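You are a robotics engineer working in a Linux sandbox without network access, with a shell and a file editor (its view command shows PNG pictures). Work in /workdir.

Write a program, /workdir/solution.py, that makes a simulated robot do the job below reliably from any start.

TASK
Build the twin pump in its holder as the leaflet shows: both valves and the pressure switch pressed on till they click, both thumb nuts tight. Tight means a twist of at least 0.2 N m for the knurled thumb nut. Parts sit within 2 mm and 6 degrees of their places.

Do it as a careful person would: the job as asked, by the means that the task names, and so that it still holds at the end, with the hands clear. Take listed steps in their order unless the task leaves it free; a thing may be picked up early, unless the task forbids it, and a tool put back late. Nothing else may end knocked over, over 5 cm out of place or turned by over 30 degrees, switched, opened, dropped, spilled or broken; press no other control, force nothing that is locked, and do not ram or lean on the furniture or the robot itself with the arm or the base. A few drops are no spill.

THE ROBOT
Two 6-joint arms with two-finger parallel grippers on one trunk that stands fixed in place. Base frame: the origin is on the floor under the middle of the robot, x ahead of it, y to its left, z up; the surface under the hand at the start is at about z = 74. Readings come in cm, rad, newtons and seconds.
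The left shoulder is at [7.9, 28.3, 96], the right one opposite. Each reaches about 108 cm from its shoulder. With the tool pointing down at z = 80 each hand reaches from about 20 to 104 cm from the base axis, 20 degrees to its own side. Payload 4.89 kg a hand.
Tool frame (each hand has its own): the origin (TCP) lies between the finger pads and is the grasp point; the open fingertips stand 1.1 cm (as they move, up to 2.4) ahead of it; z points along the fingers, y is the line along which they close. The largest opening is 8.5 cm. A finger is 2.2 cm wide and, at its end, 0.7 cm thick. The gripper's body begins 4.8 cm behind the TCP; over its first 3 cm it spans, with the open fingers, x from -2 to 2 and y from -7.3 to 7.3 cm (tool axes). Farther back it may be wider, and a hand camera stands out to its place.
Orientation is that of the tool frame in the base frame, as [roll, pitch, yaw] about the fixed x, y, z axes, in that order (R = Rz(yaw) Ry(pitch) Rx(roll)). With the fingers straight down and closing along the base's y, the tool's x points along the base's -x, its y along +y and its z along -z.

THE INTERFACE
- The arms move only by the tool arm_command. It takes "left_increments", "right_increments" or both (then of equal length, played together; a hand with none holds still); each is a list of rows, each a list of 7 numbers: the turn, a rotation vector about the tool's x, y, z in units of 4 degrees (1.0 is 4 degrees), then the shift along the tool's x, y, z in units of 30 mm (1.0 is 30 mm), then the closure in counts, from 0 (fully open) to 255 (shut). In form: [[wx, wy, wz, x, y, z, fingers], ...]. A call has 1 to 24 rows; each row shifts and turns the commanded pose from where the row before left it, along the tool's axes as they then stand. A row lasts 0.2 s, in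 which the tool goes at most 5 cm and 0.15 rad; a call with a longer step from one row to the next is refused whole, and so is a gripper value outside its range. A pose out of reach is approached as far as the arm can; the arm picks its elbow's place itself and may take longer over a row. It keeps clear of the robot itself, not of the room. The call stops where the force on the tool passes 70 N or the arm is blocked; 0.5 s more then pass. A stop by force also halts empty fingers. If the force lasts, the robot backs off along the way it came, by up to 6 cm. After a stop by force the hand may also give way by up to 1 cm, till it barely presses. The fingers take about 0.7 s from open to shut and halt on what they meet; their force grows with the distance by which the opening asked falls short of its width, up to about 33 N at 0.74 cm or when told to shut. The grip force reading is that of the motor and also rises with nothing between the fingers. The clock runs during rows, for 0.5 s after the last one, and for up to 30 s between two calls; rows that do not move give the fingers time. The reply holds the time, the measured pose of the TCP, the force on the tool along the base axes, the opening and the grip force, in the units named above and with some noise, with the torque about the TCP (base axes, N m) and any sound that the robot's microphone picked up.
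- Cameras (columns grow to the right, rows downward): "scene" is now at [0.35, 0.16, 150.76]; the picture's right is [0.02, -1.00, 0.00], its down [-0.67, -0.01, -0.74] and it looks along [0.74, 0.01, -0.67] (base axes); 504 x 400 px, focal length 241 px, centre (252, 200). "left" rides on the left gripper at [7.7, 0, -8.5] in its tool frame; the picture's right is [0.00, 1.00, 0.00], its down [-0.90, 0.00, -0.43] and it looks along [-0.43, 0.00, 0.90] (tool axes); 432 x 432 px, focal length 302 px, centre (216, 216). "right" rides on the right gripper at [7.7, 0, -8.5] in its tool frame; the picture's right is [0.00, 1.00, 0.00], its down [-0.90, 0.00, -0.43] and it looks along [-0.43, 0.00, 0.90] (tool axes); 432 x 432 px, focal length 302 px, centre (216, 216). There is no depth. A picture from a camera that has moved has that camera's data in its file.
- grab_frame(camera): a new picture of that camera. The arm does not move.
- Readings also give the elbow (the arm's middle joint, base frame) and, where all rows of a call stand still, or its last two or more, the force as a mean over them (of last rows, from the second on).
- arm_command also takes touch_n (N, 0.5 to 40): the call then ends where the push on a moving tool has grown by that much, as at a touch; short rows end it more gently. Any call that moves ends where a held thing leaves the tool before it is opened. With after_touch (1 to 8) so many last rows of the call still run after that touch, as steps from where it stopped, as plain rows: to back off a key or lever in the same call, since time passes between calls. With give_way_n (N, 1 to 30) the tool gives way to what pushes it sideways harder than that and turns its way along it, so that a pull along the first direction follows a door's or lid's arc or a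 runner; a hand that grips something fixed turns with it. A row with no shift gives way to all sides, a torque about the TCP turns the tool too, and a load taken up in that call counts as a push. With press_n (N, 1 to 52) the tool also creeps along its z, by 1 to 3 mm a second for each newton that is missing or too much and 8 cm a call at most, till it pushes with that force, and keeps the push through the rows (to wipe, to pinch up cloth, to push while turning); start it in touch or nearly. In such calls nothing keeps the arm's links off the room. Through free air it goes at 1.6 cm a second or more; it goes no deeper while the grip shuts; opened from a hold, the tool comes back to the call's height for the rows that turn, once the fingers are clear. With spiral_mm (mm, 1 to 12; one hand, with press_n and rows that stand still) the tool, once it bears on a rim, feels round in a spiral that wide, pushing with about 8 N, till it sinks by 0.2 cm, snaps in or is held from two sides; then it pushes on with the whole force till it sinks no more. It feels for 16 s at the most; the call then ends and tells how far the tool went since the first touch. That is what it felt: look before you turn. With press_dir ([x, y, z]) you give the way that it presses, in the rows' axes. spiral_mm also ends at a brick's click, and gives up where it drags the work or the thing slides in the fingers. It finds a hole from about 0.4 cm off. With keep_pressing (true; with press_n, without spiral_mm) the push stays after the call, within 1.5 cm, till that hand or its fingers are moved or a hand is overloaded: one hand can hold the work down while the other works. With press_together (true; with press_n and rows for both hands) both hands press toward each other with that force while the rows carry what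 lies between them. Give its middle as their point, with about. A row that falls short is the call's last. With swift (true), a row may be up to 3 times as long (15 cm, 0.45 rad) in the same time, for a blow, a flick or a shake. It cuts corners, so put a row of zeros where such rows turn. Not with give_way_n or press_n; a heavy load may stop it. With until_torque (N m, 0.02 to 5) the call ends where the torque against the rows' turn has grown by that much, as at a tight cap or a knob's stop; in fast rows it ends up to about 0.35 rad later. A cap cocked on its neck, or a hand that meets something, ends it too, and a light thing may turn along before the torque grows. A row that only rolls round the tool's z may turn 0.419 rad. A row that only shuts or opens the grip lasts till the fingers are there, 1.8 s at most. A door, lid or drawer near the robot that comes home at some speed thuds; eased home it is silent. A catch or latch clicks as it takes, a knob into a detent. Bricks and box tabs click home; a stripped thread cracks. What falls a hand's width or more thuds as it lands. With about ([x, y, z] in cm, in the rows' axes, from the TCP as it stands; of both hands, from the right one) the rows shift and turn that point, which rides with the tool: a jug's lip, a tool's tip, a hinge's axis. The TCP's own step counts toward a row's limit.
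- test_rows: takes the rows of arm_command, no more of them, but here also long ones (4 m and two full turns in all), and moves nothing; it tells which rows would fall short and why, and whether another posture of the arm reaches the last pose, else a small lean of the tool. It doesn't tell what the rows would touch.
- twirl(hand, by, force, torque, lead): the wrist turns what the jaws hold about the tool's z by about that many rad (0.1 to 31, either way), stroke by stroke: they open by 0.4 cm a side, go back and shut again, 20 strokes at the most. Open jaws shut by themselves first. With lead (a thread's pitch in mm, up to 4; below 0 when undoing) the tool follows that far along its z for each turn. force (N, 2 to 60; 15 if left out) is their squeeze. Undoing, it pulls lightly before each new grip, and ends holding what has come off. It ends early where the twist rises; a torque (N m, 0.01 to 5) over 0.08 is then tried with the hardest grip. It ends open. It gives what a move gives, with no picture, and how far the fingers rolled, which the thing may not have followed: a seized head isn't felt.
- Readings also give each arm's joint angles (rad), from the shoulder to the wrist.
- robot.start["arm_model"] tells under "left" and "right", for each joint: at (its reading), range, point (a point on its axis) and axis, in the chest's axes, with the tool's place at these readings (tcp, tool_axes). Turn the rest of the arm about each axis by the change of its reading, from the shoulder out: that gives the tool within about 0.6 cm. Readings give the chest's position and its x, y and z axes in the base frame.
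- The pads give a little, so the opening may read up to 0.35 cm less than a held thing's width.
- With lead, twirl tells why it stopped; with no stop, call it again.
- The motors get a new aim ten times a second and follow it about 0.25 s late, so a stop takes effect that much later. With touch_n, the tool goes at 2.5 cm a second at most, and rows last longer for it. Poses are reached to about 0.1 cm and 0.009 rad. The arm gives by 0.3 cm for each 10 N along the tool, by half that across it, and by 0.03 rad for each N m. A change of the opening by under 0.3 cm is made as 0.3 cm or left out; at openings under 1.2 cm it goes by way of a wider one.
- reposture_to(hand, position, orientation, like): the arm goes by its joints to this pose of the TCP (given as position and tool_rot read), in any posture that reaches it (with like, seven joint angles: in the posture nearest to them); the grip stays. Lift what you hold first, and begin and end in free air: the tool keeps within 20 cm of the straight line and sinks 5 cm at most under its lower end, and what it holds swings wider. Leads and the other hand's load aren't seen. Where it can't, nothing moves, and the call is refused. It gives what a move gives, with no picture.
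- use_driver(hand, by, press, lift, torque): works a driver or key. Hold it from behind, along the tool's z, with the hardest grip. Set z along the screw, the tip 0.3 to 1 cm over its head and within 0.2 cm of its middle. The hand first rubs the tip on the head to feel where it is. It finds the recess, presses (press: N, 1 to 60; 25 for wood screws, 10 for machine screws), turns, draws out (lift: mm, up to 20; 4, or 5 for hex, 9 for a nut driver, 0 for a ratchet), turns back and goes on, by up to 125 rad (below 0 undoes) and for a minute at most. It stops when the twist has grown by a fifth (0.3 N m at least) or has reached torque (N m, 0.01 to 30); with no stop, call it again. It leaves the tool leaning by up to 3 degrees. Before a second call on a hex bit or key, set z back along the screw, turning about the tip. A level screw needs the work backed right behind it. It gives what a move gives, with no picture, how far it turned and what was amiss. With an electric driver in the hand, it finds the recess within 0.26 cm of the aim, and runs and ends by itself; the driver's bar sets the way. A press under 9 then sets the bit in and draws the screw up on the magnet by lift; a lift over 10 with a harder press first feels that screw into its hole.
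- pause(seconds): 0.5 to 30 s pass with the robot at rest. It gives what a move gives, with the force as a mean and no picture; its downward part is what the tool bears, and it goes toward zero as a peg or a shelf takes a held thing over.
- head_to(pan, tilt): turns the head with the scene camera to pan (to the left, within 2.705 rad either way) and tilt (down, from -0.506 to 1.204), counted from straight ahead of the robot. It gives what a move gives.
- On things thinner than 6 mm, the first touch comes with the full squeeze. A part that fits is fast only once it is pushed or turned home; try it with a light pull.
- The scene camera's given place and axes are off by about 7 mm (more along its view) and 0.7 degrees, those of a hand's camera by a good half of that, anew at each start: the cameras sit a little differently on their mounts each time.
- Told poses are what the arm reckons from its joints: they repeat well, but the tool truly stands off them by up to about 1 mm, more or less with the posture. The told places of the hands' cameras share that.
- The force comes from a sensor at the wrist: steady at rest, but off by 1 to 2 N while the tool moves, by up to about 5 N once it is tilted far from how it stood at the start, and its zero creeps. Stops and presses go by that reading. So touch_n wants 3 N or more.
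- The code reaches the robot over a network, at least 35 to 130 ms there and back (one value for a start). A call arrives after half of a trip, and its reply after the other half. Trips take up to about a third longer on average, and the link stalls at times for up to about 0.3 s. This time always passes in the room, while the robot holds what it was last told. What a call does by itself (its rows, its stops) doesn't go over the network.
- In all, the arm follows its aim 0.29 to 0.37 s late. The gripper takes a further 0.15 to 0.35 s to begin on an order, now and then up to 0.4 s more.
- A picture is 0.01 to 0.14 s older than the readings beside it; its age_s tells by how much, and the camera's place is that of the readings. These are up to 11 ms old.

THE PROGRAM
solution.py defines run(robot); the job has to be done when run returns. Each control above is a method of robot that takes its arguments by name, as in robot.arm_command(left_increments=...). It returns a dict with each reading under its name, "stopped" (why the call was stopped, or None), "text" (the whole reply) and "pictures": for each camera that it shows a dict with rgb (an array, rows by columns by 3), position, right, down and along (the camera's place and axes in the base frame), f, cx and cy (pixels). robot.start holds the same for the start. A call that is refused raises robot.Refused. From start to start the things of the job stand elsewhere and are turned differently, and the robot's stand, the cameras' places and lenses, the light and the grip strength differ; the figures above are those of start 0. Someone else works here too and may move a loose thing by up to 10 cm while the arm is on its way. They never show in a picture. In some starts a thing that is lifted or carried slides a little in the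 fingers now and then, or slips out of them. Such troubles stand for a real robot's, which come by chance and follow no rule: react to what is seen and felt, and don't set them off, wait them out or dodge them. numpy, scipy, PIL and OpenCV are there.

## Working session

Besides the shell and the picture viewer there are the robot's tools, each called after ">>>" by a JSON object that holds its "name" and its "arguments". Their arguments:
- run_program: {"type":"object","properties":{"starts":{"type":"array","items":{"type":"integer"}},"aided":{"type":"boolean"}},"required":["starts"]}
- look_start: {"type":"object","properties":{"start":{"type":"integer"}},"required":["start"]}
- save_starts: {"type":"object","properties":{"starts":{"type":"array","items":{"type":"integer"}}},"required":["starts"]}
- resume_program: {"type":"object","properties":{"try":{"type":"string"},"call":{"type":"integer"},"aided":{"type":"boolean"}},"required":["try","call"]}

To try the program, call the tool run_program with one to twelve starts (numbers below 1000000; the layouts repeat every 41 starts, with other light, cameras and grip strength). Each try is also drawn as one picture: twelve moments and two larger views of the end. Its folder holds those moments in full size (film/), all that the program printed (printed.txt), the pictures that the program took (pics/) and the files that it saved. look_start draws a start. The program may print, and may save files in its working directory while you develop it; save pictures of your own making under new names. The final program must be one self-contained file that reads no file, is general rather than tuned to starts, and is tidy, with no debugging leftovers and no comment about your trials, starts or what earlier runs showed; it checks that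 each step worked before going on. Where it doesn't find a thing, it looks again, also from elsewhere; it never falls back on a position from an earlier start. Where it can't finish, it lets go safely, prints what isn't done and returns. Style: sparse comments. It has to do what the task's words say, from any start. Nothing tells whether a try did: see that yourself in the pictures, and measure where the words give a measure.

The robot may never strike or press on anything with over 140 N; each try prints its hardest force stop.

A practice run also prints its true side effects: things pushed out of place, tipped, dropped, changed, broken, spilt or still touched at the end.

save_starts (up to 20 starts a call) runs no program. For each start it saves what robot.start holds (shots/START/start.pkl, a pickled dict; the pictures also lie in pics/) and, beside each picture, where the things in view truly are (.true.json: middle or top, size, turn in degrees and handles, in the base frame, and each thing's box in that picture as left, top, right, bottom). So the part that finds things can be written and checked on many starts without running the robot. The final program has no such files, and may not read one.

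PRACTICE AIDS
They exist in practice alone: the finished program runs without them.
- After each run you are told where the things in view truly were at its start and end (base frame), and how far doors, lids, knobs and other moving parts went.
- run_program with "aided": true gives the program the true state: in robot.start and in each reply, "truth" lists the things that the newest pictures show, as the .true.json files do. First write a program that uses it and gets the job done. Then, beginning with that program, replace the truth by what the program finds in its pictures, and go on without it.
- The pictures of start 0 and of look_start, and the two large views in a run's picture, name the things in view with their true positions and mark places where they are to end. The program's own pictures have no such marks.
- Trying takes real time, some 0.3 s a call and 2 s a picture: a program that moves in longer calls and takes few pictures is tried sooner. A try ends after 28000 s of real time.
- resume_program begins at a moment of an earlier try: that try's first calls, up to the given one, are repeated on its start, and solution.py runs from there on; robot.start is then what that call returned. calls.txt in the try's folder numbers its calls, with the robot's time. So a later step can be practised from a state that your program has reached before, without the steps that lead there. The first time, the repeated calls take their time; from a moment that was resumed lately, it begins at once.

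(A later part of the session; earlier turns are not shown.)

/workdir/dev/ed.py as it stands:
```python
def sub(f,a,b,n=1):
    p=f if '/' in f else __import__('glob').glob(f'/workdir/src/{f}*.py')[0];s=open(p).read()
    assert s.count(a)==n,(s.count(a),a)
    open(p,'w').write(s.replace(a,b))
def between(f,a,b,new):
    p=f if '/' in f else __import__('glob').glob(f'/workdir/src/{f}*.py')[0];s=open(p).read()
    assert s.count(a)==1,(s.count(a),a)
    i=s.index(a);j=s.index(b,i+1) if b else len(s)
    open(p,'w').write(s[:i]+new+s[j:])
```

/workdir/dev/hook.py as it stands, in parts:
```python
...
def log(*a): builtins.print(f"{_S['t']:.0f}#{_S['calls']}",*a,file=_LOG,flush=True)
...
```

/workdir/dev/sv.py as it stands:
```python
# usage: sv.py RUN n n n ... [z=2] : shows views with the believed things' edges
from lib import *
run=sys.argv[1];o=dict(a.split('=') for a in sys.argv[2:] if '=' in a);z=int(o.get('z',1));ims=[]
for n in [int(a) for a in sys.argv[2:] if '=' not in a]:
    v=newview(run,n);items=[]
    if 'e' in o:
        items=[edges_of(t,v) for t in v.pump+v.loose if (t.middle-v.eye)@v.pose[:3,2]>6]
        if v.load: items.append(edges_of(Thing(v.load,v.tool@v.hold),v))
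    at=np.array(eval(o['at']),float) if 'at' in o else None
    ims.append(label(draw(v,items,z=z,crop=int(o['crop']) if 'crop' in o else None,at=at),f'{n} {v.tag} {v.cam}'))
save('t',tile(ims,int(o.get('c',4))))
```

```bash
cd /workdir; git init -q . 2>/dev/null; printf 'runs\nshots\npics\n__pycache__\n' > .gitignore; git add -A >/dev/null 2>&1; git commit -qm "first working" 2>&1 | tail -1; cut -d' ' -f2- runs/020_start1/log.txt | sed 's/  */ /g; s/\[ /[/g' | cut -c1-170 | grep -v '^ grasp.*square' | grep -v '^ held' | head -190
```

```text
bash: line 159: git: command not found
calibrated [69.45 -5.03 74. ] y90.0 t0.0 0.93 [0.05 -0.26 -0.11] [0.24 -0.05 0.01]
calibrated [69.57 -4.99 74. ] y90.0 t0.0 0.92 [-0.03 0.01 0.13] [0.41 0.13 0.23]
MAP 20 motor unit [84. 28.] 0.43 MISSING []
 grasp thumb nut left c7.2 [75.68 -8.4 76.79] y-180.0 l[-0. -12.] open4.2 CROOKED
 seen [36, 37] thumb nut [75.25 -8.42 74. ] y0.0 t0.0 s0.84 TRUE [75.2, -8.4] 74.0 y23 t0
 ! left stopped in row 8 (left hand): the held thing left the tool; the commanded pose is now the measured one [77.96 0.06 78.43] y0.2 l[-0.2 -0. ] 1.45 [-0.1 -0.7 0.1]
PRINT thumb nut: it slipped out of the fingers
== motor unit 0
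 seen [40, 41] motor unit [84.14 28.13 74. ] y72.3 t0.0 s0.64 TRUE [84.1, 28.1] 74.0 y72 t0
 hover 44 [0.03 -0. 7.35] up[-0. 0.] y-0.1 w 5.2 world [75.94 -9.5 79.91] y89.9 t0.2 TRUE [75.9, -9.6] 79.9 y90 t0
 seat [69.56 -5.01 74.78] y90.1 t0.0 moved [-0.01 -0.02] 
 lower ok [0.07 0.01 0.04] [0.1 -0.1 0.1] F [-0.3 0.5 -1.9]
 seen [45, 46] motor unit [69.67 -5.02 74.77] y89.8 t0.4 s0.69 TRUE [69.6, -5.0] 74.8 y90 t0
 SEATED [-0.02 -0.11 -0.01] y-0.3 t0.4
== drive hub 2.8
 seen [47, 48] drive hub [71.48 -19.39 74. ] y0.0 t0.0 s0.79 TRUE [71.5, -19.4] 74.0 y-68 t0
 hover 51 [-0.01 0. 2.66] up[0.1 -0.1] y-30.1 w 1.93 world [76.12 2.3 84.44] y30.0 t0.1 TRUE [76.1, 2.3] 84.4 y-32 t0
 seat [69.61 -2.22 81.2 ] y89.8 t0.0 moved [-0.03 -0.01] TRUE [69.6, -5.0] 74.8 y90 t0
 lower ok [-0.01 0. 0.05] [-0.1 0.1 -0. ] F [0.5 -0.1 0.3]
 seen [52, 53] drive hub [69.55 -2.23 81.35] y30.0 t0.3 s0.80 TRUE [69.6, -2.2] 81.2 y-31 t0
 SEATED [-0.01 0.06 0.15] y-59.9 t0.3
== drive hub -2.8
 seen [54, 55] drive hub [92.63 -0.75 74. ] y0.0 t0.0 s0.81 TRUE [92.7, -0.7] 74.0 y-153 t0
 grasp drive hub right c6.7 [92.4 -1.14 76.69] y60.0 l[-0. -12.] open3.6 CROOKED
 set down [83.55 -16.77 79.67] y60.0 l[0.1 -12. ]
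 seen [58, 59] drive hub [83.95 -15.89 74. ] y-0.0 t0.0 s0.80 TRUE [84.0, -15.9] 74.0 y-152 t0
 hover 62 [0.07 -0. 2.62] up[0.2 0.2] y-29.8 w 1.95 world [76.13 -3.29 84.35] y29.8 t0.1 TRUE [76.1, -3.3] 84.3 y-122 t1
 seat [69.57 -7.81 81.2 ] y89.9 t0.0 moved [-0.02 0. ] TRUE [69.6, -5.0] 74.8 y90 t0
 lower ok [0.01 0.01 0.05] [0. 0.1 -0. ] F [0.2 0.7 0.5]
 seen [63, 64] drive hub [69.54 -7.84 81.34] y29.7 t0.6 s0.84 TRUE [69.6, -7.8] 81.2 y-112 t0
 SEATED [-0.03 0.03 0.14] y-60.2 t0.6
== bearing 2.8
 seen [65, 66] bearing [50.38 15.81 74. ] y0.0 t0.0 s0.81 TRUE [50.3, 15.8] 74.0 y27 t0
 hover 69 [-0.01 0. 2.52] up[-0. -0.4] y30.1 w 2.6 world [63.18 -6.71 84.59] y-30.0 t0.2 TRUE [63.1, -6.7] 84.6 y-3 t0
 seat [69.66 -2.24 82.1 ] y90.1 t0.0 moved [0.11 -0.01] TRUE [69.6, -2.2] 81.2 y-31 t0
 lower ok [-0. 0.04 0.05] [0.1 -0.1 0. ] F [-0.4 0. 1.1]
 seen [70, 71] bearing [69.73 -2.1 82.12] y-30.1 t0.8 s0.71 TRUE [69.6, -2.2] 82.1 y-3 t0
 SEATED [0.15 -0.07 0.02] y-120.2 t0.8
== bearing -2.8
 seen [72, 73] bearing [61.74 31.06 74. ] y0.0 t0.0 s0.85 TRUE [61.7, 31.0] 74.0 y-170 t0
 hover 76 [-0.14 0. 2.48] up[0. -0.4] y45.0 w 2.55 world [63.07 -12.25 84.66] y-44.6 t0.5 TRUE [63.0, -12.3] 84.2 y147 t1
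 seat [69.65 -7.88 82.1 ] y90.1 t0.0 moved [0.11 -0.03] TRUE [69.6, -7.8] 81.2 y-112 t0
 lower STUCK [-0.01 -0.04 0.53] [-0.2 0.2 0.2] F [0. 0.3 1.4]
 lower STUCK [-0.02 0.11 0.5 ] [-0.2 0.2 0.2] F [0.1 0.3 1.6]
 lower STUCK [-0.01 -0.15 0.56] [-0.2 -0.2 0.2] F [0.2 0.2 1.9]
 lower STUCK [0.05 -0.07 0.54] [-0.2 -0.2 0.2] F [0. 0.1 1.5]
 lower STUCK [-0.06 -0. 0.52] [-0.2 -0.2 0.2] F [0. -0.2 1.4]
 lower STUCK [-0.01 0.18 1.26] [-0.3 -0.5 0.2] F [-0.5 -1.4 1.2]
 lower STUCK [-0.03 -0.26 1.27] [0.2 0.1 0.2] F [0. 0.5 1.2]
PRINT bearing: it does not go in; trying again
 set down [54. -7.87 79.98] y-105.0 l[-0.6 0.1]
 seen [77, 78] bearing [54.11 -7.68 74.46] y-60.4 t4.9 s0.64 TRUE [54.0, -7.9] 74.0 y143 t0
PRINT bearing: the fingers missed it; trying again
 seen [80, 81] bearing [53.72 -7.95 74.37] y-62.8 t2.9 s0.64 TRUE [53.9, -7.8] 74.0 y145 t0
 hover 84 [0.11 -0. 2.56] up[-0.2 0. ] y-44.7 w 2.4 world [63.09 -3.24 84.72] y-45.1 t0.3 TRUE [63.1, -3.1] 84.3 y157 t3
 seat [69.52 -7.7 82.1 ] y90.1 t0.0 moved [-0.13 0.18] TRUE [69.5, -7.8] 81.2 y-110 t0
 lower STUCK [-0.02 -0.03 1.25] [-0.1 -0.2 0.4] F [0. 0.3 1.5]
 lower STUCK [0.06 -0.18 1.05] [-0.1 -0.2 -0.1] F [0.1 0.4 -0.3]
 lower STUCK [0.07 0.1 1.23] [-0.1 -0.3 0.2] F [0.5 -0.6 -0.3]
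 lower STUCK [-0.11 -0.06 0.68] [-0.1 0.1 0.1] F [0.4 1.2 1.5]
 lower STUCK [0.07 0.02 1.18] [-0.1 0.1 -0.3] F [-0.5 0.3 0.7]
 ! right stopped in row 3 (right hand): the held thing left the tool; the commanded pose is now the measured one [69.44 -7.88 85.5 ] y90.0 l[0.3 -0.2] 1.48 [-1.1 1. 0.8]
PRINT bearing: it slipped out of the fingers; trying again
 seen [85, 86, 87] bearing fell [69.38 -8.17 82.7 ] y-44.6 t4.5 s0.54 TRUE [69.5, -7.9] 82.1 y158 t0
 NOT SEATED [-0.47 0.14 0.6 ] y-134.7 t4.5
PRINT bearing: the fingers missed it; trying again
 seen [89, 90] bearing [69.31 -7.65 82.66] y-52.7 t4.8 s0.60 TRUE [69.5, -7.9] 82.1 y157 t0
 NOT SEATED [0.05 0.22 0.56] y-142.8 t4.8
PRINT bearing: the fingers missed it; trying again
 seen [92, 93] bearing [69.32 -7.97 82.53] y-42.2 t2.8 s0.68 TRUE [69.5, -7.8] 82.1 y155 t0
 NOT SEATED [-0.27 0.2 0.43] y-132.3 t2.8
 hover 96 [0.08 0. 2.42] up[-0.2 -0.1] y30.0 w 2.52 world [63.09 -3.13 84.56] y-30.3 t0.1 TRUE [63.1, -2.9] 84.1 y167 t3
 seat [69.53 -7.74 82.1 ] y90.1 t0.0 moved [0. -0.04] TRUE [69.5, -7.8] 81.2 y-115 t0
 lower STUCK [0.06 0.07 1.1 ] [0.1 -0.1 -0.1] F [-0.7 0.7 1.7]
 lower STUCK [-0.04 -0.2 0.58] [0.1 -0. -0.1] F [0.3 0. 1. ]
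 lower STUCK [0.01 0.14 1.07] [0.1 -0.1 -0.1] F [-0.2 -0.1 0.5]
 lower STUCK [-0.1 -0.03 1.12] [0.1 -0.1 -0.1] F [-0.1 0.5 0.9]
 lower STUCK [0.07 -0.05 1.06] [0.1 -0.1 -0.1] F [-0.2 0.3 1.1]
 lower STUCK [-0.04 -0.24 0.57] [0.1 -0.1 -0.1] F [0.1 0.2 1.7]
 lower STUCK [0.01 0.23 1.07] [0.1 -0.1 -0.1] F [-0.5 0.1 0.8]
PRINT bearing: it does not go in; trying again
 set down [82.01 -15.91 80. ] y80.0 l[-0.4 0.1]
 seen [97, 98] bearing [82.01 -15.9 74. ] y2.6 t0.0 s0.81 TRUE [82.0, -15.9] 74.0 y147 t0
 hover 101 [0.01 -0. 2.53] up[0.1 0. ] y-30.1 w 2.6 world [76. -3.2 84.51] y30.1 t0.1 TRUE [76.0, -3.2] 84.5 y175 t0
 seat [69.45 -7.75 82.1 ] y90.1 t0.0 moved [-0.07 -0.01] TRUE [69.5, -7.8] 81.2 y-114 t0
 lower ok [0.02 0.03 0.05] [0.1 0.1 0.1] F [0. 0.6 1.2]
 seen [102, 103] bearing [69.44 -7.78 82.23] y30.1 t0.5 s0.89 TRUE [69.5, -7.8] 82.1 y174 t0
 SEATED [-0.03 0.01 0.13] y-60.0 t0.5
== wobble plate 2.8
 seen [104, 105] wobble plate [82.55 12.77 74. ] y0.1 t0.0 s0.95 TRUE [82.5, 12.7] 74.0 y167 t0
 hover 108 [0.02 0. 2.62] up[-0. -0.3] y29.9 w 3.6 world [76.14 -6.61 84.6 ] y-29.8 t0.3 TRUE [76.1, -6.7] 84.6 y138 t0
 seat [69.63 -2.21 82.22] y90.1 t0.0 moved [-0.1 -0.1] TRUE [69.6, -2.2] 82.1 y-4 t0
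 lower ok [0.05 0. 0.01] [-0.1 0.1 -0. ] F [-0.8 0.5 5.9]
 seen [109, 110] wobble plate [69.67 -2.21 82.23] y-29.8 t0.9 s0.88 TRUE [69.6, -2.3] 82.2 y138 t0
 SEATED [-0. -0.04 0.01] y-119.9 t0.9
== wobble plate -2.8
 seen [111, 112] wobble plate [94.88 11.85 74. ] y-0.0 t0.0 s0.96 TRUE [94.8, 11.8] 74.0 y-15 t0
 grasp wobble plate left c6.0 [94.74 11.99 76.58] y-45.0 l[0. -6.] open5.2 CROOKED
 set down [83.63 18.4 79.64] y-45.0 l[-0.1 -5.9]
 seen [115, 116] wobble plate [84.02 17.97 74. ] y0.0 t0.0 s0.96 TRUE [84.0, 17.9] 74.0 y-14 t0
 hover 119 [0.04 -0. 2.61] up[0.1 0.1] y30.0 w 3.6 world [75.98 -12.3 84.66] y-29.9 t0.2 TRUE [75.9, -12.4] 84.7 y-44 t0
 seat [69.53 -7.78 82.22] y90.1 t0.0 moved [0.08 -0.01] TRUE [69.5, -7.8] 82.1 y174 t0
 lower ok [0.02 -0.03 0.03] [0. -0.2 -0.1] F [0.1 -0.3 1.3]
 seen [120, 121] wobble plate [69.55 -7.83 82.29] y-30.0 t0.6 s0.94 TRUE [69.5, -7.9] 82.2 y-44 t0
 SEATED [-0.04 -0.02 0.07] y-120.1 t0.6
== drive housing 0
 seen [122, 123] drive housing [60.41 -30.34 74. ] y22.7 t0.0 s0.68 TRUE [60.4, -30.4] 74.0 y23 t0
 hover 126 [0.01 0. 3.94] up[-0.1 -0.1] y-0.2 w 4.08 world [63.15 -0.44 90.3 ] y89.8 t0.3 TRUE [63.1, -0.4] 89.8 y90 t0
 seat [69.49 -5.02 81.15] y89.9 t0.0 moved [-0.08 -0.01] TRUE [69.5, -5.0] 74.8 y90 t0
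 lower STUCK [0.08 0.04 0.45] [0. 0. 0.1] F [1.4 0.7 1.3]
 lower STUCK [0.08 -0.06 0.44] [0. 0. 0.1] F [-0.2 0.3 1.6]
 lower STUCK [0.07 0.1 0.44] [0. 0. 0.1] F [-0.5 0.4 1.3]
 lower STUCK [0.01 0.07 0.45] [0. 0. 0.1] F [0.1 -0.3 0.7]
 lower STUCK [0.12 0. 0.4 ] [0. 0.1 0.1] F [-0.4 1. 0.9]
 lower STUCK [0.05 -0.14 0.45] [0. 0.1 0.1] F [0.2 0.3 1.1]
 lower STUCK [0.02 0.2 7.8 ] [0. 0.4 -0.3] F [-0.7 -1.9 -1.9]
PRINT drive housing: it does not go in; trying again
 set down [53.95 -5.98 81.39] y20.0 l[-0.1 -0.2]
 seen [127, 128] drive housing [53.94 -6.05 74. ] y20.1 t0.0 s0.70 TRUE [53.9, -6.0] 74.0 y20 t0
 hover 131 [-0.04 0. 4.01] up[-0.2 -0. ] y0.2 w 4.08 world [62.89 -0.52 90.41] y90.2 t0.1 TRUE [62.9, -0.6] 90.1 y90 t0
 seat [69.48 -4.99 81.15] y90.2 t0.0 moved [-0.02 0.04] TRUE [69.5, -5.0] 74.8 y90 t0
 lower ok [-0.02 0.02 0.23] [0. 0.1 0.1] F [0.3 0. 0.9]
 seen [132, 133] drive housing [69.5 -5.04 81.21] y90.7 t0.9 s0.69 TRUE [69.5, -5.0] 81.1 y90 t0
 SEATED [-0.06 -0.02 0.06] y0.5 t0.9
== diaphragm 2.8
 seen [134, 135] diaphragm [55.59 3.3 74. ] y-0.1 t0.0 s0.83 TRUE [55.6, 3.3] 74.0 y-81 t0
 hover 138 [0.04 0. 3.02] up[-0.2 -0.1] y-15.1 w 1.35 world [62.87 2.25 86.43] y15.5 t0.2 TRUE [62.8, 2.3] 86.4 y-65 t0
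 seat [69.45 -2.17 83.8 ] y90.7 t0.0 moved [0.03 0.05] TRUE [69.5, -5.0] 81.1 y90 t0
 lower ok [-0.04 -0.04 0.02] [-0. -0.2 -0.2] F [0.4 0.4 0.9]
 seen [139, 140] diaphragm [69.37 -2.21 83.8 ] y16.1 t0.7 s0.82 TRUE [69.4, -2.2] 83.8 y-65 t0
 SEATED [-0.04 0.08 0. ] y-74.6 t0.7
== diaphragm -2.8
 seen [141, 142] diaphragm [67.98 31.06 74. ] y0.1 t0.0 s0.67 TRUE [67.9, 31.1] 74.0 y-92 t0
 hover 145 [0.16 0. 2.95] up[-0.3 -0.2] y44.9 w 1.35 world [63.14 -12.33 86.5 ] y-44.4 t0.1 TRUE [63.1, -12.4] 86.5 y-136 t0
 seat [69.53 -7.8 83.8 ] y90.4 t0.0 moved [0.02 -0.03] TRUE [69.5, -5.0] 81.1 y90 t0
 lower ok [0.01 -0. 0. ] [-0.3 0.2 -0.1] F [-0.4 0. 1.3]
 seen [146, 147] diaphragm [69.57 -7.82 83.81] y-44.4 t0.9 s0.81 TRUE [69.5, -7.9] 83.8 y-137 t0
 SEATED [-0.02 -0.04 0.01] y-134.9 t0.9
== valve plate 2.8
 seen [148, 149] valve plate [61.13 12.27 74. ] y0.1 t0.0 s0.68 TRUE [61.1, 12.3] 74.0 y-122 t0
 hover 152 [0.08 -0.01 2.83] up[-0.1 0.4] y30.3 w 4.53 world [63.03 -6.8 86.59] y-29.8 t0.2 TRUE [63.0, -6.8] 86.6 y-152 t0
 seat [69.49 -2.23 84.2 ] y90.2 t0.0 moved [-0.01 -0.03] TRUE [69.5, -5.0] 81.1 y90 t0
 lower ok [0.03 -0.02 -0.01] [0. -0.2 0.2] F [-0.6 0. 1.6]
 seen [153, 154] valve plate [69.51 -2.26 84.19] y-30.0 t1.2 s0.74 TRUE [69.5, -2.3] 84.2 y-152 t0
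 SEATED [-0.03 -0.03 -0.01] y-120.2 t1.2
== valve plate -2.8
 seen [155, 156] valve plate [68.86 18.48 74. ] y-0.0 t0.0 s0.70 TRUE [68.8, 18.5] 74.0 y61 t0
 hover 159 [0.1 0.01 2.69] up[-0.1 -0.3] y29.7 w 4.47 world [63.06 -12.34 86.77] y-29.6 t0.2 TRUE [63.0, -12.4] 86.8 y32 t0
 seat [69.52 -7.81 84.2 ] y90.3 t0.0 moved [0.02 0.03] TRUE [69.5, -5.0] 81.1 y90 t0
 lower ok [0.03 0.02 0.09] [0.2 -0.1 0.2] F [-1.2 0.6 2.2]
 seen [160, 161] valve plate [69.56 -7.75 84.24] y-29.8 t1.4 s0.79 TRUE [69.5, -7.8] 84.2 y32 t0
 SEATED [0.06 -0.04 0.04] y-120.0 t1.4
== umbrella valve 2.8
 seen [162, 163] umbrella valve [81.6 4.75 74. ] y-0.1 t0.0 s0.78 TRUE [81.5, 4.7] 74.0 y-67 t0
 hover 166 [0.12 0. 3.17] up[-0.2 -0.1] y29.8 w 1.12 world [76.04 -6.77 87.3 ] y-30.0 t0.1 TRUE [76.0, -6.8] 87.3 y-98 t1
 seat [69.56 -2.32 85.2 ] y90.1 t0.0 moved [0.05 -0.03] TRUE [69.5, -2.3] 84.2 y-152 t0
 lower ok [0.03 0.02 0.09] [0. -0.1 0.2] F [-1.3 0.2 2.3]
 ! left snap [69.63 -2.39 88.33] y-90.1 l[0.1 -0.3] 1.2 [-4.6 2.54 17.83]
 press 20 True [69.61 -2.39 88.33] [-2.7 0.7 5.9]
 seen [167, 168] umbrella valve [69.59 -2.23 85.17] y-29.8 t2.4 s0.76 TRUE [69.5, -2.3] 85.2 y-99 t0
 SEATED [0.08 -0.03 -0.03] y-119.9 t2.4
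== umbrella valve -2.8
 seen [169, 170] umbrella valve [90.09 -10.36 74. ] y0.0 t0.0 s0.83 TRUE [90.1, -10.3] 74.0 y124 t0
 hover 173 [0.04 -0. 3.3 ] up[-0.2 0.1] y-30.0 w 1.15 world [76.04 -3.24 87.43] y30.2 t0.4 TRUE [76.1, -3.3] 87.4 y154 t2
 seat [69.51 -7.81 85.2 ] y90.1 t0.0 moved [-0.04 -0.03] TRUE [69.5, -7.8] 84.2 y32 t0
 lower ok [-0.01 0.03 0.11] [0.1 0. -0.1] F [0.3 0.9 1.4]
 ! right snap [69.52 -7.75 88.48] y90.2 l[-0.3 -0.2] 1.2 [-3.44 -1.51 17.77]
 press 20 True [69.54 -7.75 88.5 ] [-1.1 0.3 5.3]
 seen [174, 175] umbrella valve [69.5 -7.8 85.23] y30.1 t1.7 s0.82 TRUE [69.5, -7.8] 85.2 y143 t0
 SEATED [0.01 0.01 0.03] y-60.0 t1.7
== gasket 0
 seen [176, 177] gasket [91.84 -31.56 75.74] y92.2 t0.5 s0.82 TRUE [91.9, -31.6] 75.7 y-88 t0
 hover 180 [0.02 0. 2.19] up[0. -0.] y0.1 w 1.4 world [76.51 -4.84 90.29] y90.5 t0.3 TRUE [76.5, -4.8] 90.2 y-89 t1
 seat [69.53 -5.09 84.75] y90.5 t0.0 moved [0.01 -0.08] TRUE [69.5, -5.0] 81.1 y90 t0
 lower ok [-0.02 0.01 1.07] [-0.2 0.1 -0. ] F [0. 0.6 1. ]
 seen [181, 182] gasket [69.36 -5.13 85.16] y91.0 t2.5 s0.53 TRUE [69.5, -5.0] 84.7 y-89 t0
 NOT SEATED [-0.05 0.17 0.41] y0.5 t2.5
 grasp gasket None
PRINT gasket: there is no room to take it; trying again
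 seen [183, 184] gasket [69.48 -5.05 84.87] y90.6 t1.3 s0.71 TRUE [69.5, -5.0] 84.7 y-89 t0
 SEATED [0.03 0.05 0.12] y0.1 t1.3
== pump head 0
 seen [185, 186] pump head [75.83 -30.09 74. ] y87.3 t0.0 s0.73 TRUE [75.9, -30.1] 74.0 y-93 t0
 hover 189 [0.06 -0. 4.65] up[-0.1 0.1] y-0.1 w 1.93 world [75.87 -0.5 90.42] y90.6 t0.5 TRUE [75.8, -0.5] 90.3 y-89 t0
 seat [69.48 -5.03 85.13] y90.5 t0.0 moved [0.01 0.02] TRUE [69.5, -5.0] 84.7 y-89 t0
 lower ok [0.02 0.05 -0.04] [0. 0.3 -0. ] F [0.6 0.2 0.9]
 seen [190, 191] pump head [69.44 -5.02 85.11] y90.7 t0.6 s0.69 TRUE [69.5, -5.0] 85.1 y-89 t0
 SEATED [0.01 0.04 -0.02] y0.1 t0.6
== thumb nut 6.78
 seen [192, 193, 194] thumb nut fell [77.77 -0.08 74. ] y-42.0 t0.0 s0.81 TRUE [77.8, -0.1] 74.0 y38 t0
```

```bash
cd /workdir && cat > dev/lg <<'E'
#!/bin/bash
cat /workdir/runs/$1/log.txt | sed 's/  */ /g; s/\[ /[/g; s/ \]/]/g; s/stopped in row [0-9]* ([a-z]* hand): //; s/; the commanded pose is now the measured one//' | cut -c1-${2:-200}
E
dev/lg 020_start1 | tail -38 | grep -v 'grasp'; echo; dev/lg 020_start4 | grep -A32 '== pressure switch'; echo;  dev/lg 020_start2 | grep -E 'PRINT|STUCK|NOT|END|None'; dev/lg 020_start4 | grep -E 'PRINT|STUCK|NOT|END|None' | head -20
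```

```text
1350#712 == thumb nut 6.78
1371#719 seen [192, 193, 194] thumb nut fell [77.77 -0.08 74.] y-42.0 t0.0 s0.81 TRUE [77.8, -0.1] 74.0 y38 t0
1392#726 held 196 [-0.07 -0. 2.96] up[-0.1 0.1] y-14.9 w 2.6 bias [0. 0. 0.]
1398#729 hover 197 [-0.07 -0. 2.96] up[-0.1 0.1] y-14.9 w 2.6 world [76.03 -2.68 90.56] y15.7 t0.2 TRUE [76.0, -2.7] 90.5 y96 t1
1398#729 seat [69.43 1.78 87.32] y90.9 t0.0 moved [0.09 0.01] TRUE [69.5, -5.0] 85.1 y-89 t0
1404#732 lower ok [0.08 0.02 0.56] [0.2 -0.2 0.2] F [-0.7 0.2 1.9]
1413#738 seen [198, 199] thumb nut [69.51 1.9 87.98] y15.4 t2.3 s0.87 TRUE [69.5, 1.8] 87.9 y97 t0
1413#738 SEATED [0.12 -0.09 0.66] y-75.5 t2.3
1486#741 ! left 17.104 [69.58 1.77 90.51] y-169.2 l[0. 0.2] 3.85 [-1.03 -0.02 0.65]
1552#742 ! left 15.708 [69.58 1.75 90.39] y-168.5 l[-0. 0.2] 3.85 [-1.07 -0.05 0.66]
1590#743 ! left the twist at the wrist rose to the torque asked for 5.62 [69.7 1.73 90.43] y-100.5 l[-0. 0.4] 3.85 [-0.85 0.08 0.86]
1592#745 == thumb nut -6.78
1605#750 seen [200, 201] thumb nut [58.26 -13.3 74.] y-0.0 t0.0 s0.72 TRUE [58.3, -13.3] 74.0 y-3 t0
1615#755 held 203 [-0.05 0. 2.73] up[0.2 -0.2] y-30.5 w 2.4 bias [0. 0. 0.]
1620#758 hover 204 [-0.05 0. 2.73] up[0.2 -0.2] y-30.5 w 2.4 world [63.19 -7.43 90.31] y30.7 t0.5 TRUE [63.2, -7.5] 90.3 y24 t1
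1620#758 seat [69.24 -11.8 87.32] y88.7 t0.0 moved [-0.4 -0.02] TRUE [69.5, -5.0] 85.1 y-91 t0
1629#764 lower ok [0.08 0.02 0.57] [0.1 -0.2 -0.1] F [0.2 -0.6 4.4]
1639#770 seen [205, 206] thumb nut [69.36 -11.86 88.01] y29.2 t2.2 s0.73 TRUE [69.4, -11.8] 87.9 y22 t0
1639#770 SEATED [-0.06 -0.12 0.69] y-59.5 t2.2
1714#773 ! right 19.722 [69.27 -11.85 90.59] y-139.2 l[0.9 -0.2] 3.65 [0.59 0.3 0.49]
1779#774 ! right 15.708 [69.29 -11.86 90.48] y-138.9 l[0.2 -0.1] 3.6 [0.07 0.47 0.2]
1806#775 ! right the twist at the wrist rose to the torque asked for 2.548 [69.38 -11.83 90.51] y-73.8 l[0.1 0.2] 3.65 [-0.76 0.11 -0.38]
1808#777 == pressure switch 0
1817#781 seen [207, 208] pressure switch [74.41 10.37 74.] y0.1 t0.0 s0.77 TRUE [74.4, 10.4] 74.0 y49 t0
1827#786 held 210 [-0.06 -0.01 3.16] up[-0.1 0.3] y15.2 w 2.75 bias [0. 0. 0.]
1832#789 hover 211 [-0.06 -0.01 3.16] up[-0.1 0.3] y15.2 w 2.75 world [75.85 -0.71 89.96] y-16.4 t0.2 TRUE [75.8, -0.8] 90.0 y33 t0
1832#789 seat [69.39 -4.99 87.3] y89.8 t0.0 moved [-0. 0.03] TRUE [69.4, -5.0] 85.1 y-90 t0
1838#792 lower ok [0.07 0.05 0.1] [-0.2 0.3 0.1] F [0. 0.3 0.6]
1848#798 seen [212, 213] pressure switch [69.41 -5.11 87.49] y-15.1 t2.9 s0.87 TRUE [69.4, -5.0] 87.4 y34 t0
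1848#798 SEATED [-0.11 -0.02 0.19] y-104.9 t2.9
1860#803 press 25 False [69.51 -4.96 92.27] [-1.3 -0.6 7.8]
1863#804 ! right snap [69.55 -4.94 92.14] y89.9 l[-0.5 0.3] 0.0 [-4.91 -2.99 33.65]
1864#805 press 38 True [69.51 -4.95 92.16] [-3.2 -1.4 10.6]
1866#806 PRINT The pump is built.
1870#807 END cpu 66

1382#582 == pressure switch 0
1394#586 seen [164, 165] pressure switch [61.55 6.17 74.] y0.0 t0.0 s0.84 TRUE [61.5, 6.2] 74.0 y59 t0
1394#586 grasp pressure switch left c2.4 [61.25 6.34 77.16] y-30.0 l[-0. -0.] open4.4 square
1402#589 PRINT pressure switch: the fingers met something; trying again
1410#593 seen [167, 168] pressure switch [61.55 6.16 74.] y-0.0 t0.0 s0.79 TRUE [61.5, 6.2] 74.0 y59 t0
1410#593 grasp pressure switch left c2.4 [61.25 6.33 77.16] y-30.0 l[0. -0.] open4.4 square
1418#596 PRINT pressure switch: the fingers met something; trying again
1427#600 seen [170, 171] pressure switch [61.52 6.18 74.] y-0.0 t0.0 s0.82 TRUE [61.5, 6.2] 74.0 y59 t0
1427#600 grasp pressure switch left c2.4 [61.22 6.35 77.16] y-30.0 l[-0. -0.] open4.4 square
1435#603 PRINT pressure switch: the fingers met something; trying again
1444#607 seen [173, 174] pressure switch [61.54 6.17 74.] y0.0 t0.0 s0.79 TRUE [61.5, 6.2] 74.0 y59 t0
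1444#607 grasp pressure switch left c2.4 [61.24 6.35 77.16] y-30.0 l[-0. -0.] open4.4 square
1452#610 PRINT pressure switch: the fingers met something; trying again
1461#614 seen [176, 177] pressure switch [61.53 6.17 74.] y-0.0 t0.0 s0.87 TRUE [61.5, 6.2] 74.0 y59 t0
1461#614 grasp pressure switch left c2.4 [61.23 6.34 77.16] y-30.0 l[-0. -0.] open4.4 square
1468#617 PRINT pressure switch: the fingers met something; trying again
1477#621 seen [179, 180] pressure switch [61.53 6.15 74.] y-0.0 t0.0 s0.87 TRUE [61.5, 6.2] 74.0 y59 t0
1477#621 grasp pressure switch left c2.4 [61.22 6.32 77.16] y-30.0 l[-0. -0.] open4.4 square
1485#624 PRINT pressure switch: the fingers met something; trying again
1494#628 seen [182, 183] pressure switch [61.52 6.17 74.] y-0.0 t0.0 s0.86 TRUE [61.5, 6.2] 74.0 y59 t0
1494#628 grasp pressure switch left c2.4 [61.22 6.35 77.16] y-30.0 l[-0. -0.] open4.4 square
1502#631 PRINT pressure switch: the fingers met something; trying again
1511#635 seen [185, 186] pressure switch [61.53 6.18 74.] y-0.0 t0.0 s0.83 TRUE [61.5, 6.2] 74.0 y59 t0
1511#635 grasp pressure switch left c2.4 [61.23 6.35 77.16] y-30.0 l[-0. -0.] open4.4 square
1519#638 PRINT pressure switch: the fingers met something; trying again
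1528#642 seen [188, 189] pressure switch [61.54 6.17 74.] y-0.0 t0.0 s0.86 TRUE [61.5, 6.2] 74.0 y59 t0
1528#642 grasp pressure switch left c2.4 [61.23 6.35 77.16] y-30.0 l[-0. -0.] open4.4 square
1535#645 PRINT pressure switch: the fingers met something; trying again
1544#649 seen [191, 192] pressure switch [61.53 6.17 74.] y-0.1 t0.0 s0.79 TRUE [61.5, 6.2] 74.0 y59 t0
1544#649 grasp pressure switch left c2.4 [61.23 6.35 77.16] y-30.1 l[0. -0.] open4.4 square
1552#652 PRINT pressure switch: the fingers met something; trying again
1562#657 seen [194, 195] pressure switch [61.53 6.17 74.] y-0.1 t0.0 s0.85 TRUE [61.5, 6.2] 74.0 y59 t0
1562#657 grasp pressure switch left c2.4 [61.23 6.35 77.16] y-30.1 l[-0. -0.] open4.4 square

518#286 seen [117, 118] bearing None TRUE [55.6, 29.7] 74.0 y-52 t0
998#540 NOT SEATED [-0.09 0.19 0.56] y0.8 t2.8
998#540 grasp gasket None
998#540 PRINT gasket: there is no room to take it; trying again
1305#610 lower STUCK [-0.02 0.05 1.37] [0.2 0.1 -0.2] F [0.1 -0.1 1.3]
1310#614 lower STUCK [-0.02 0.12 1.37] [0.1 0.1 -0.2] F [-0.1 0.1 1.3]
1316#618 lower STUCK [-0.03 -0.09 1.4] [0.1 0.1 -0.2] F [0.1 0.1 1.4]
1321#622 lower STUCK [0.1 -0.01 1.39] [0.2 0.1 -0.2] F [-0.6 0.3 1.3]
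1575#669 PRINT The pump is built.
1580#670 END cpu 57
252#138 lower STUCK [-0.04 -0.05 1.2] [-0. 0.2 0.1] F [1.6 -1.1 -0.6]
261#145 lower STUCK [-0.02 0.18 1.25] [-0.1 0. 0.1] F [1.8 -1.5 1.1]
266#149 lower STUCK [-0.03 0. 1.27] [-0.1 0. 0.2] F [0.8 -0.4 0.3]
271#153 lower STUCK [0.05 0.04 1.27] [0. 0. 0.1] F [0.1 -0.6 -0.1]
561#295 lower STUCK [-0.02 0.04 0.33] [-0.1 -0.1 -0.1] F [2.5 -0.6 0.5]
566#299 lower STUCK [-0.02 0.06 0.26] [-0.1 -0.1 -0.1] F [2.2 -0.8 0.8]
574#305 lower STUCK [-0.04 -0.03 0.39] [-0.1 -0.1 0.3] F [1.8 -0.6 -0.4]
584#312 lower STUCK [0.09 -0. 0.33] [-0.1 -0.1 -0.1] F [1. -0.1 0.7]
590#317 lower STUCK [-0.06 0.04 0.33] [-0.1 -0.1 -0.1] F [2.4 -1.3 0.7]
855#467 NOT SEATED [-0.2 0.21 0.65] y0.9 t2.8
855#467 grasp gasket None
855#467 PRINT gasket: there is no room to take it; trying again
1159#540 lower STUCK [-0.05 0.04 1.36] [0.2 -0.1 -0.3] F [2.2 -0.3 0.7]
1164#544 lower STUCK [-0.05 0.14 1.36] [0.2 -0.1 -0.3] F [2. -0.2 -0.1]
1170#549 lower STUCK [0.05 -0.14 1.28] [-0.3 -0.1 0.2] F [2.1 -0.6 0.2]
1175#553 lower STUCK [0.19 0.05 1.35] [-0.3 -0.1 0.2] F [2.2 0.2 0.8]
1183#559 lower STUCK [-0.08 -0.02 1.38] [0. 0.2 -0.1] F [1.5 -0.4 1.5]
1192#566 lower STUCK [0.01 0.23 1.35] [-0.1 -0.2 -0.1] F [2. -0.4 0.6]
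1402#589 PRINT pressure switch: the fingers met something; trying again
1418#596 PRINT pressure switch: the fingers met something; trying again
```

```bash
cd /workdir && dev/lg 020_start4 | sed -n '1,3p'; dev/lg 020_start4 | awk -F'#' '($1>225&&$1<290)||($1>540&&$1<610)||($1>1140&&$1<1215)' | grep -v grasp; grep -nE '^ *(587|588|589|590)\b' runs/020_start4/calls.txt | cut -c1-400; cd dev; python3 sv.py 020_start4 164 165 166
```

```text
100#62 calibrated [69.47 4.96 74.] y90.1 t0.0 0.91 [0.09 0.06 -0.75] [0.62 -0.16 -0.09]
130#75 calibrated [69.54 4.95 74.] y90.2 t0.0 0.9 [0.34 0.13 0.76] [-0.05 -0.22 -0.03]
130#75 MAP 20 motor unit [92. 24.] 0.52 MISSING []
230#124 seen [50, 51] drive hub [92.03 40.13 74.] y-0.0 t0.0 s0.72 TRUE [92.0, 40.2] 74.0 y117 t0
237#129 held 53 [0.09 0. 2.45] up[0. -0.1] y44.8 w 1.84 bias [0. 0. 0.]
243#132 hover 54 [0.09 0. 2.45] up[0. -0.1] y44.8 w 1.84 world [76.14 -2.51 84.46] y-44.9 t0.3 TRUE [76.1, -2.4] 84.4 y66 t0
243#132 seat [69.6 2.04 81.2] y90.0 t0.0 moved [-0.02 -0.03] TRUE [69.5, 4.9] 74.8 y-90 t0
252#138 lower STUCK [-0.04 -0.05 1.2] [-0. 0.2 0.1] F [1.6 -1.1 -0.6]
261#145 lower STUCK [-0.02 0.18 1.25] [-0.1 0. 0.1] F [1.8 -1.5 1.1]
266#149 lower STUCK [-0.03 0. 1.27] [-0.1 0. 0.2] F [0.8 -0.4 0.3]
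271#153 lower STUCK [0.05 0.04 1.27] [0. 0. 0.1] F [0.1 -0.6 -0.1]
276#156 lower ok [-0.11 0.04 0.03] [-0.1 0. 0.1] F [1.7 -1.2 0.8]
287#162 seen [55, 56] drive hub [69.51 2.14 81.36] y-44.8 t0.6 s0.77 TRUE [69.5, 2.2] 81.2 y67 t0
287#162 SEATED [0.1 0.08 0.16] y-134.8 t0.6
287#162 == bearing 2.8
548#288 held 95 [0.07 0. 3.1] up[0. -0.2] y-45.0 w 1.33 bias [0. 0. 0.]
554#291 hover 96 [0.07 0. 3.1] up[0. -0.2] y-45.0 w 1.33 world [75.93 3.18 86.59] y-45.2 t0.1 TRUE [75.9, 3.2] 86.6 y-65 t0
554#291 seat [69.59 7.65 83.8] y90.1 t0.0 moved [0.07 -0.09] TRUE [69.5, 4.9] 81.1 y-90 t0
561#295 lower STUCK [-0.02 0.04 0.33] [-0.1 -0.1 -0.1] F [2.5 -0.6 0.5]
566#299 lower STUCK [-0.02 0.06 0.26] [-0.1 -0.1 -0.1] F [2.2 -0.8 0.8]
574#305 lower STUCK [-0.04 -0.03 0.39] [-0.1 -0.1 0.3] F [1.8 -0.6 -0.4]
584#312 lower STUCK [0.09 -0. 0.33] [-0.1 -0.1 -0.1] F [1. -0.1 0.7]
590#317 lower STUCK [-0.06 0.04 0.33] [-0.1 -0.1 -0.1] F [2.4 -1.3 0.7]
595#320 lower ok [0.04 0.27 0.23] [-0.1 -0.2 -0.1] F [1.3 -2.6 -0.2]
604#326 seen [97, 98] diaphragm [69.62 7.89 83.82] y-44.4 t1.4 s0.82 TRUE [69.6, 7.9] 83.8 y-60 t0
604#326 SEATED [0.24 -0.03 0.02] y-134.5 t1.4
604#326 == diaphragm -2.8
1144#531 held 160 [0.02 -0. 2.72] up[-0.1 0.2] y-44.9 w 2.41 bias [0. 0. 0.]
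1150#534 hover 161 [0.02 -0. 2.72] up[-0.1 0.2] y-44.9 w 2.41 world [63.01 -6.26 90.33] y-44.7 t0.3 TRUE [63.0, -6.2] 90.3 y-66 t1
1150#534 seat [69.6 -1.66 87.32] y90.1 t0.0 moved [0. 0.] TRUE [69.6, 5.0] 85.1 y-90 t0
1159#540 lower STUCK [-0.05 0.04 1.36] [0.2 -0.1 -0.3] F [2.2 -0.3 0.7]
1164#544 lower STUCK [-0.05 0.14 1.36] [0.2 -0.1 -0.3] F [2. -0.2 -0.1]
1170#549 lower STUCK [0.05 -0.14 1.28] [-0.3 -0.1 0.2] F [2.1 -0.6 0.2]
1175#553 lower STUCK [0.19 0.05 1.35] [-0.3 -0.1 0.2] F [2.2 0.2 0.8]
1183#559 lower STUCK [-0.08 -0.02 1.38] [0. 0.2 -0.1] F [1.5 -0.4 1.5]
1192#566 lower STUCK [0.01 0.23 1.35] [-0.1 -0.2 -0.1] F [2. -0.4 0.6]
1196#569 lower ok [-0.04 -0.28 0.55] [-0.2 -0.2 -0.1] F [1. -0.3 0.6]
1206#575 seen [162, 163] thumb nut [69.61 -1.84 87.95] y-44.7 t1.9 s0.93 TRUE [69.6, -1.9] 87.9 y-66 t0
1206#575 SEATED [-0.18 -0.01 0.63] y-134.8 t1.9
587:587 1399.4 s arm_command
588:588 1399.4 s grab_frame
589:589 1401.5 s arm_command
590:590 1404.8 s arm_command
```

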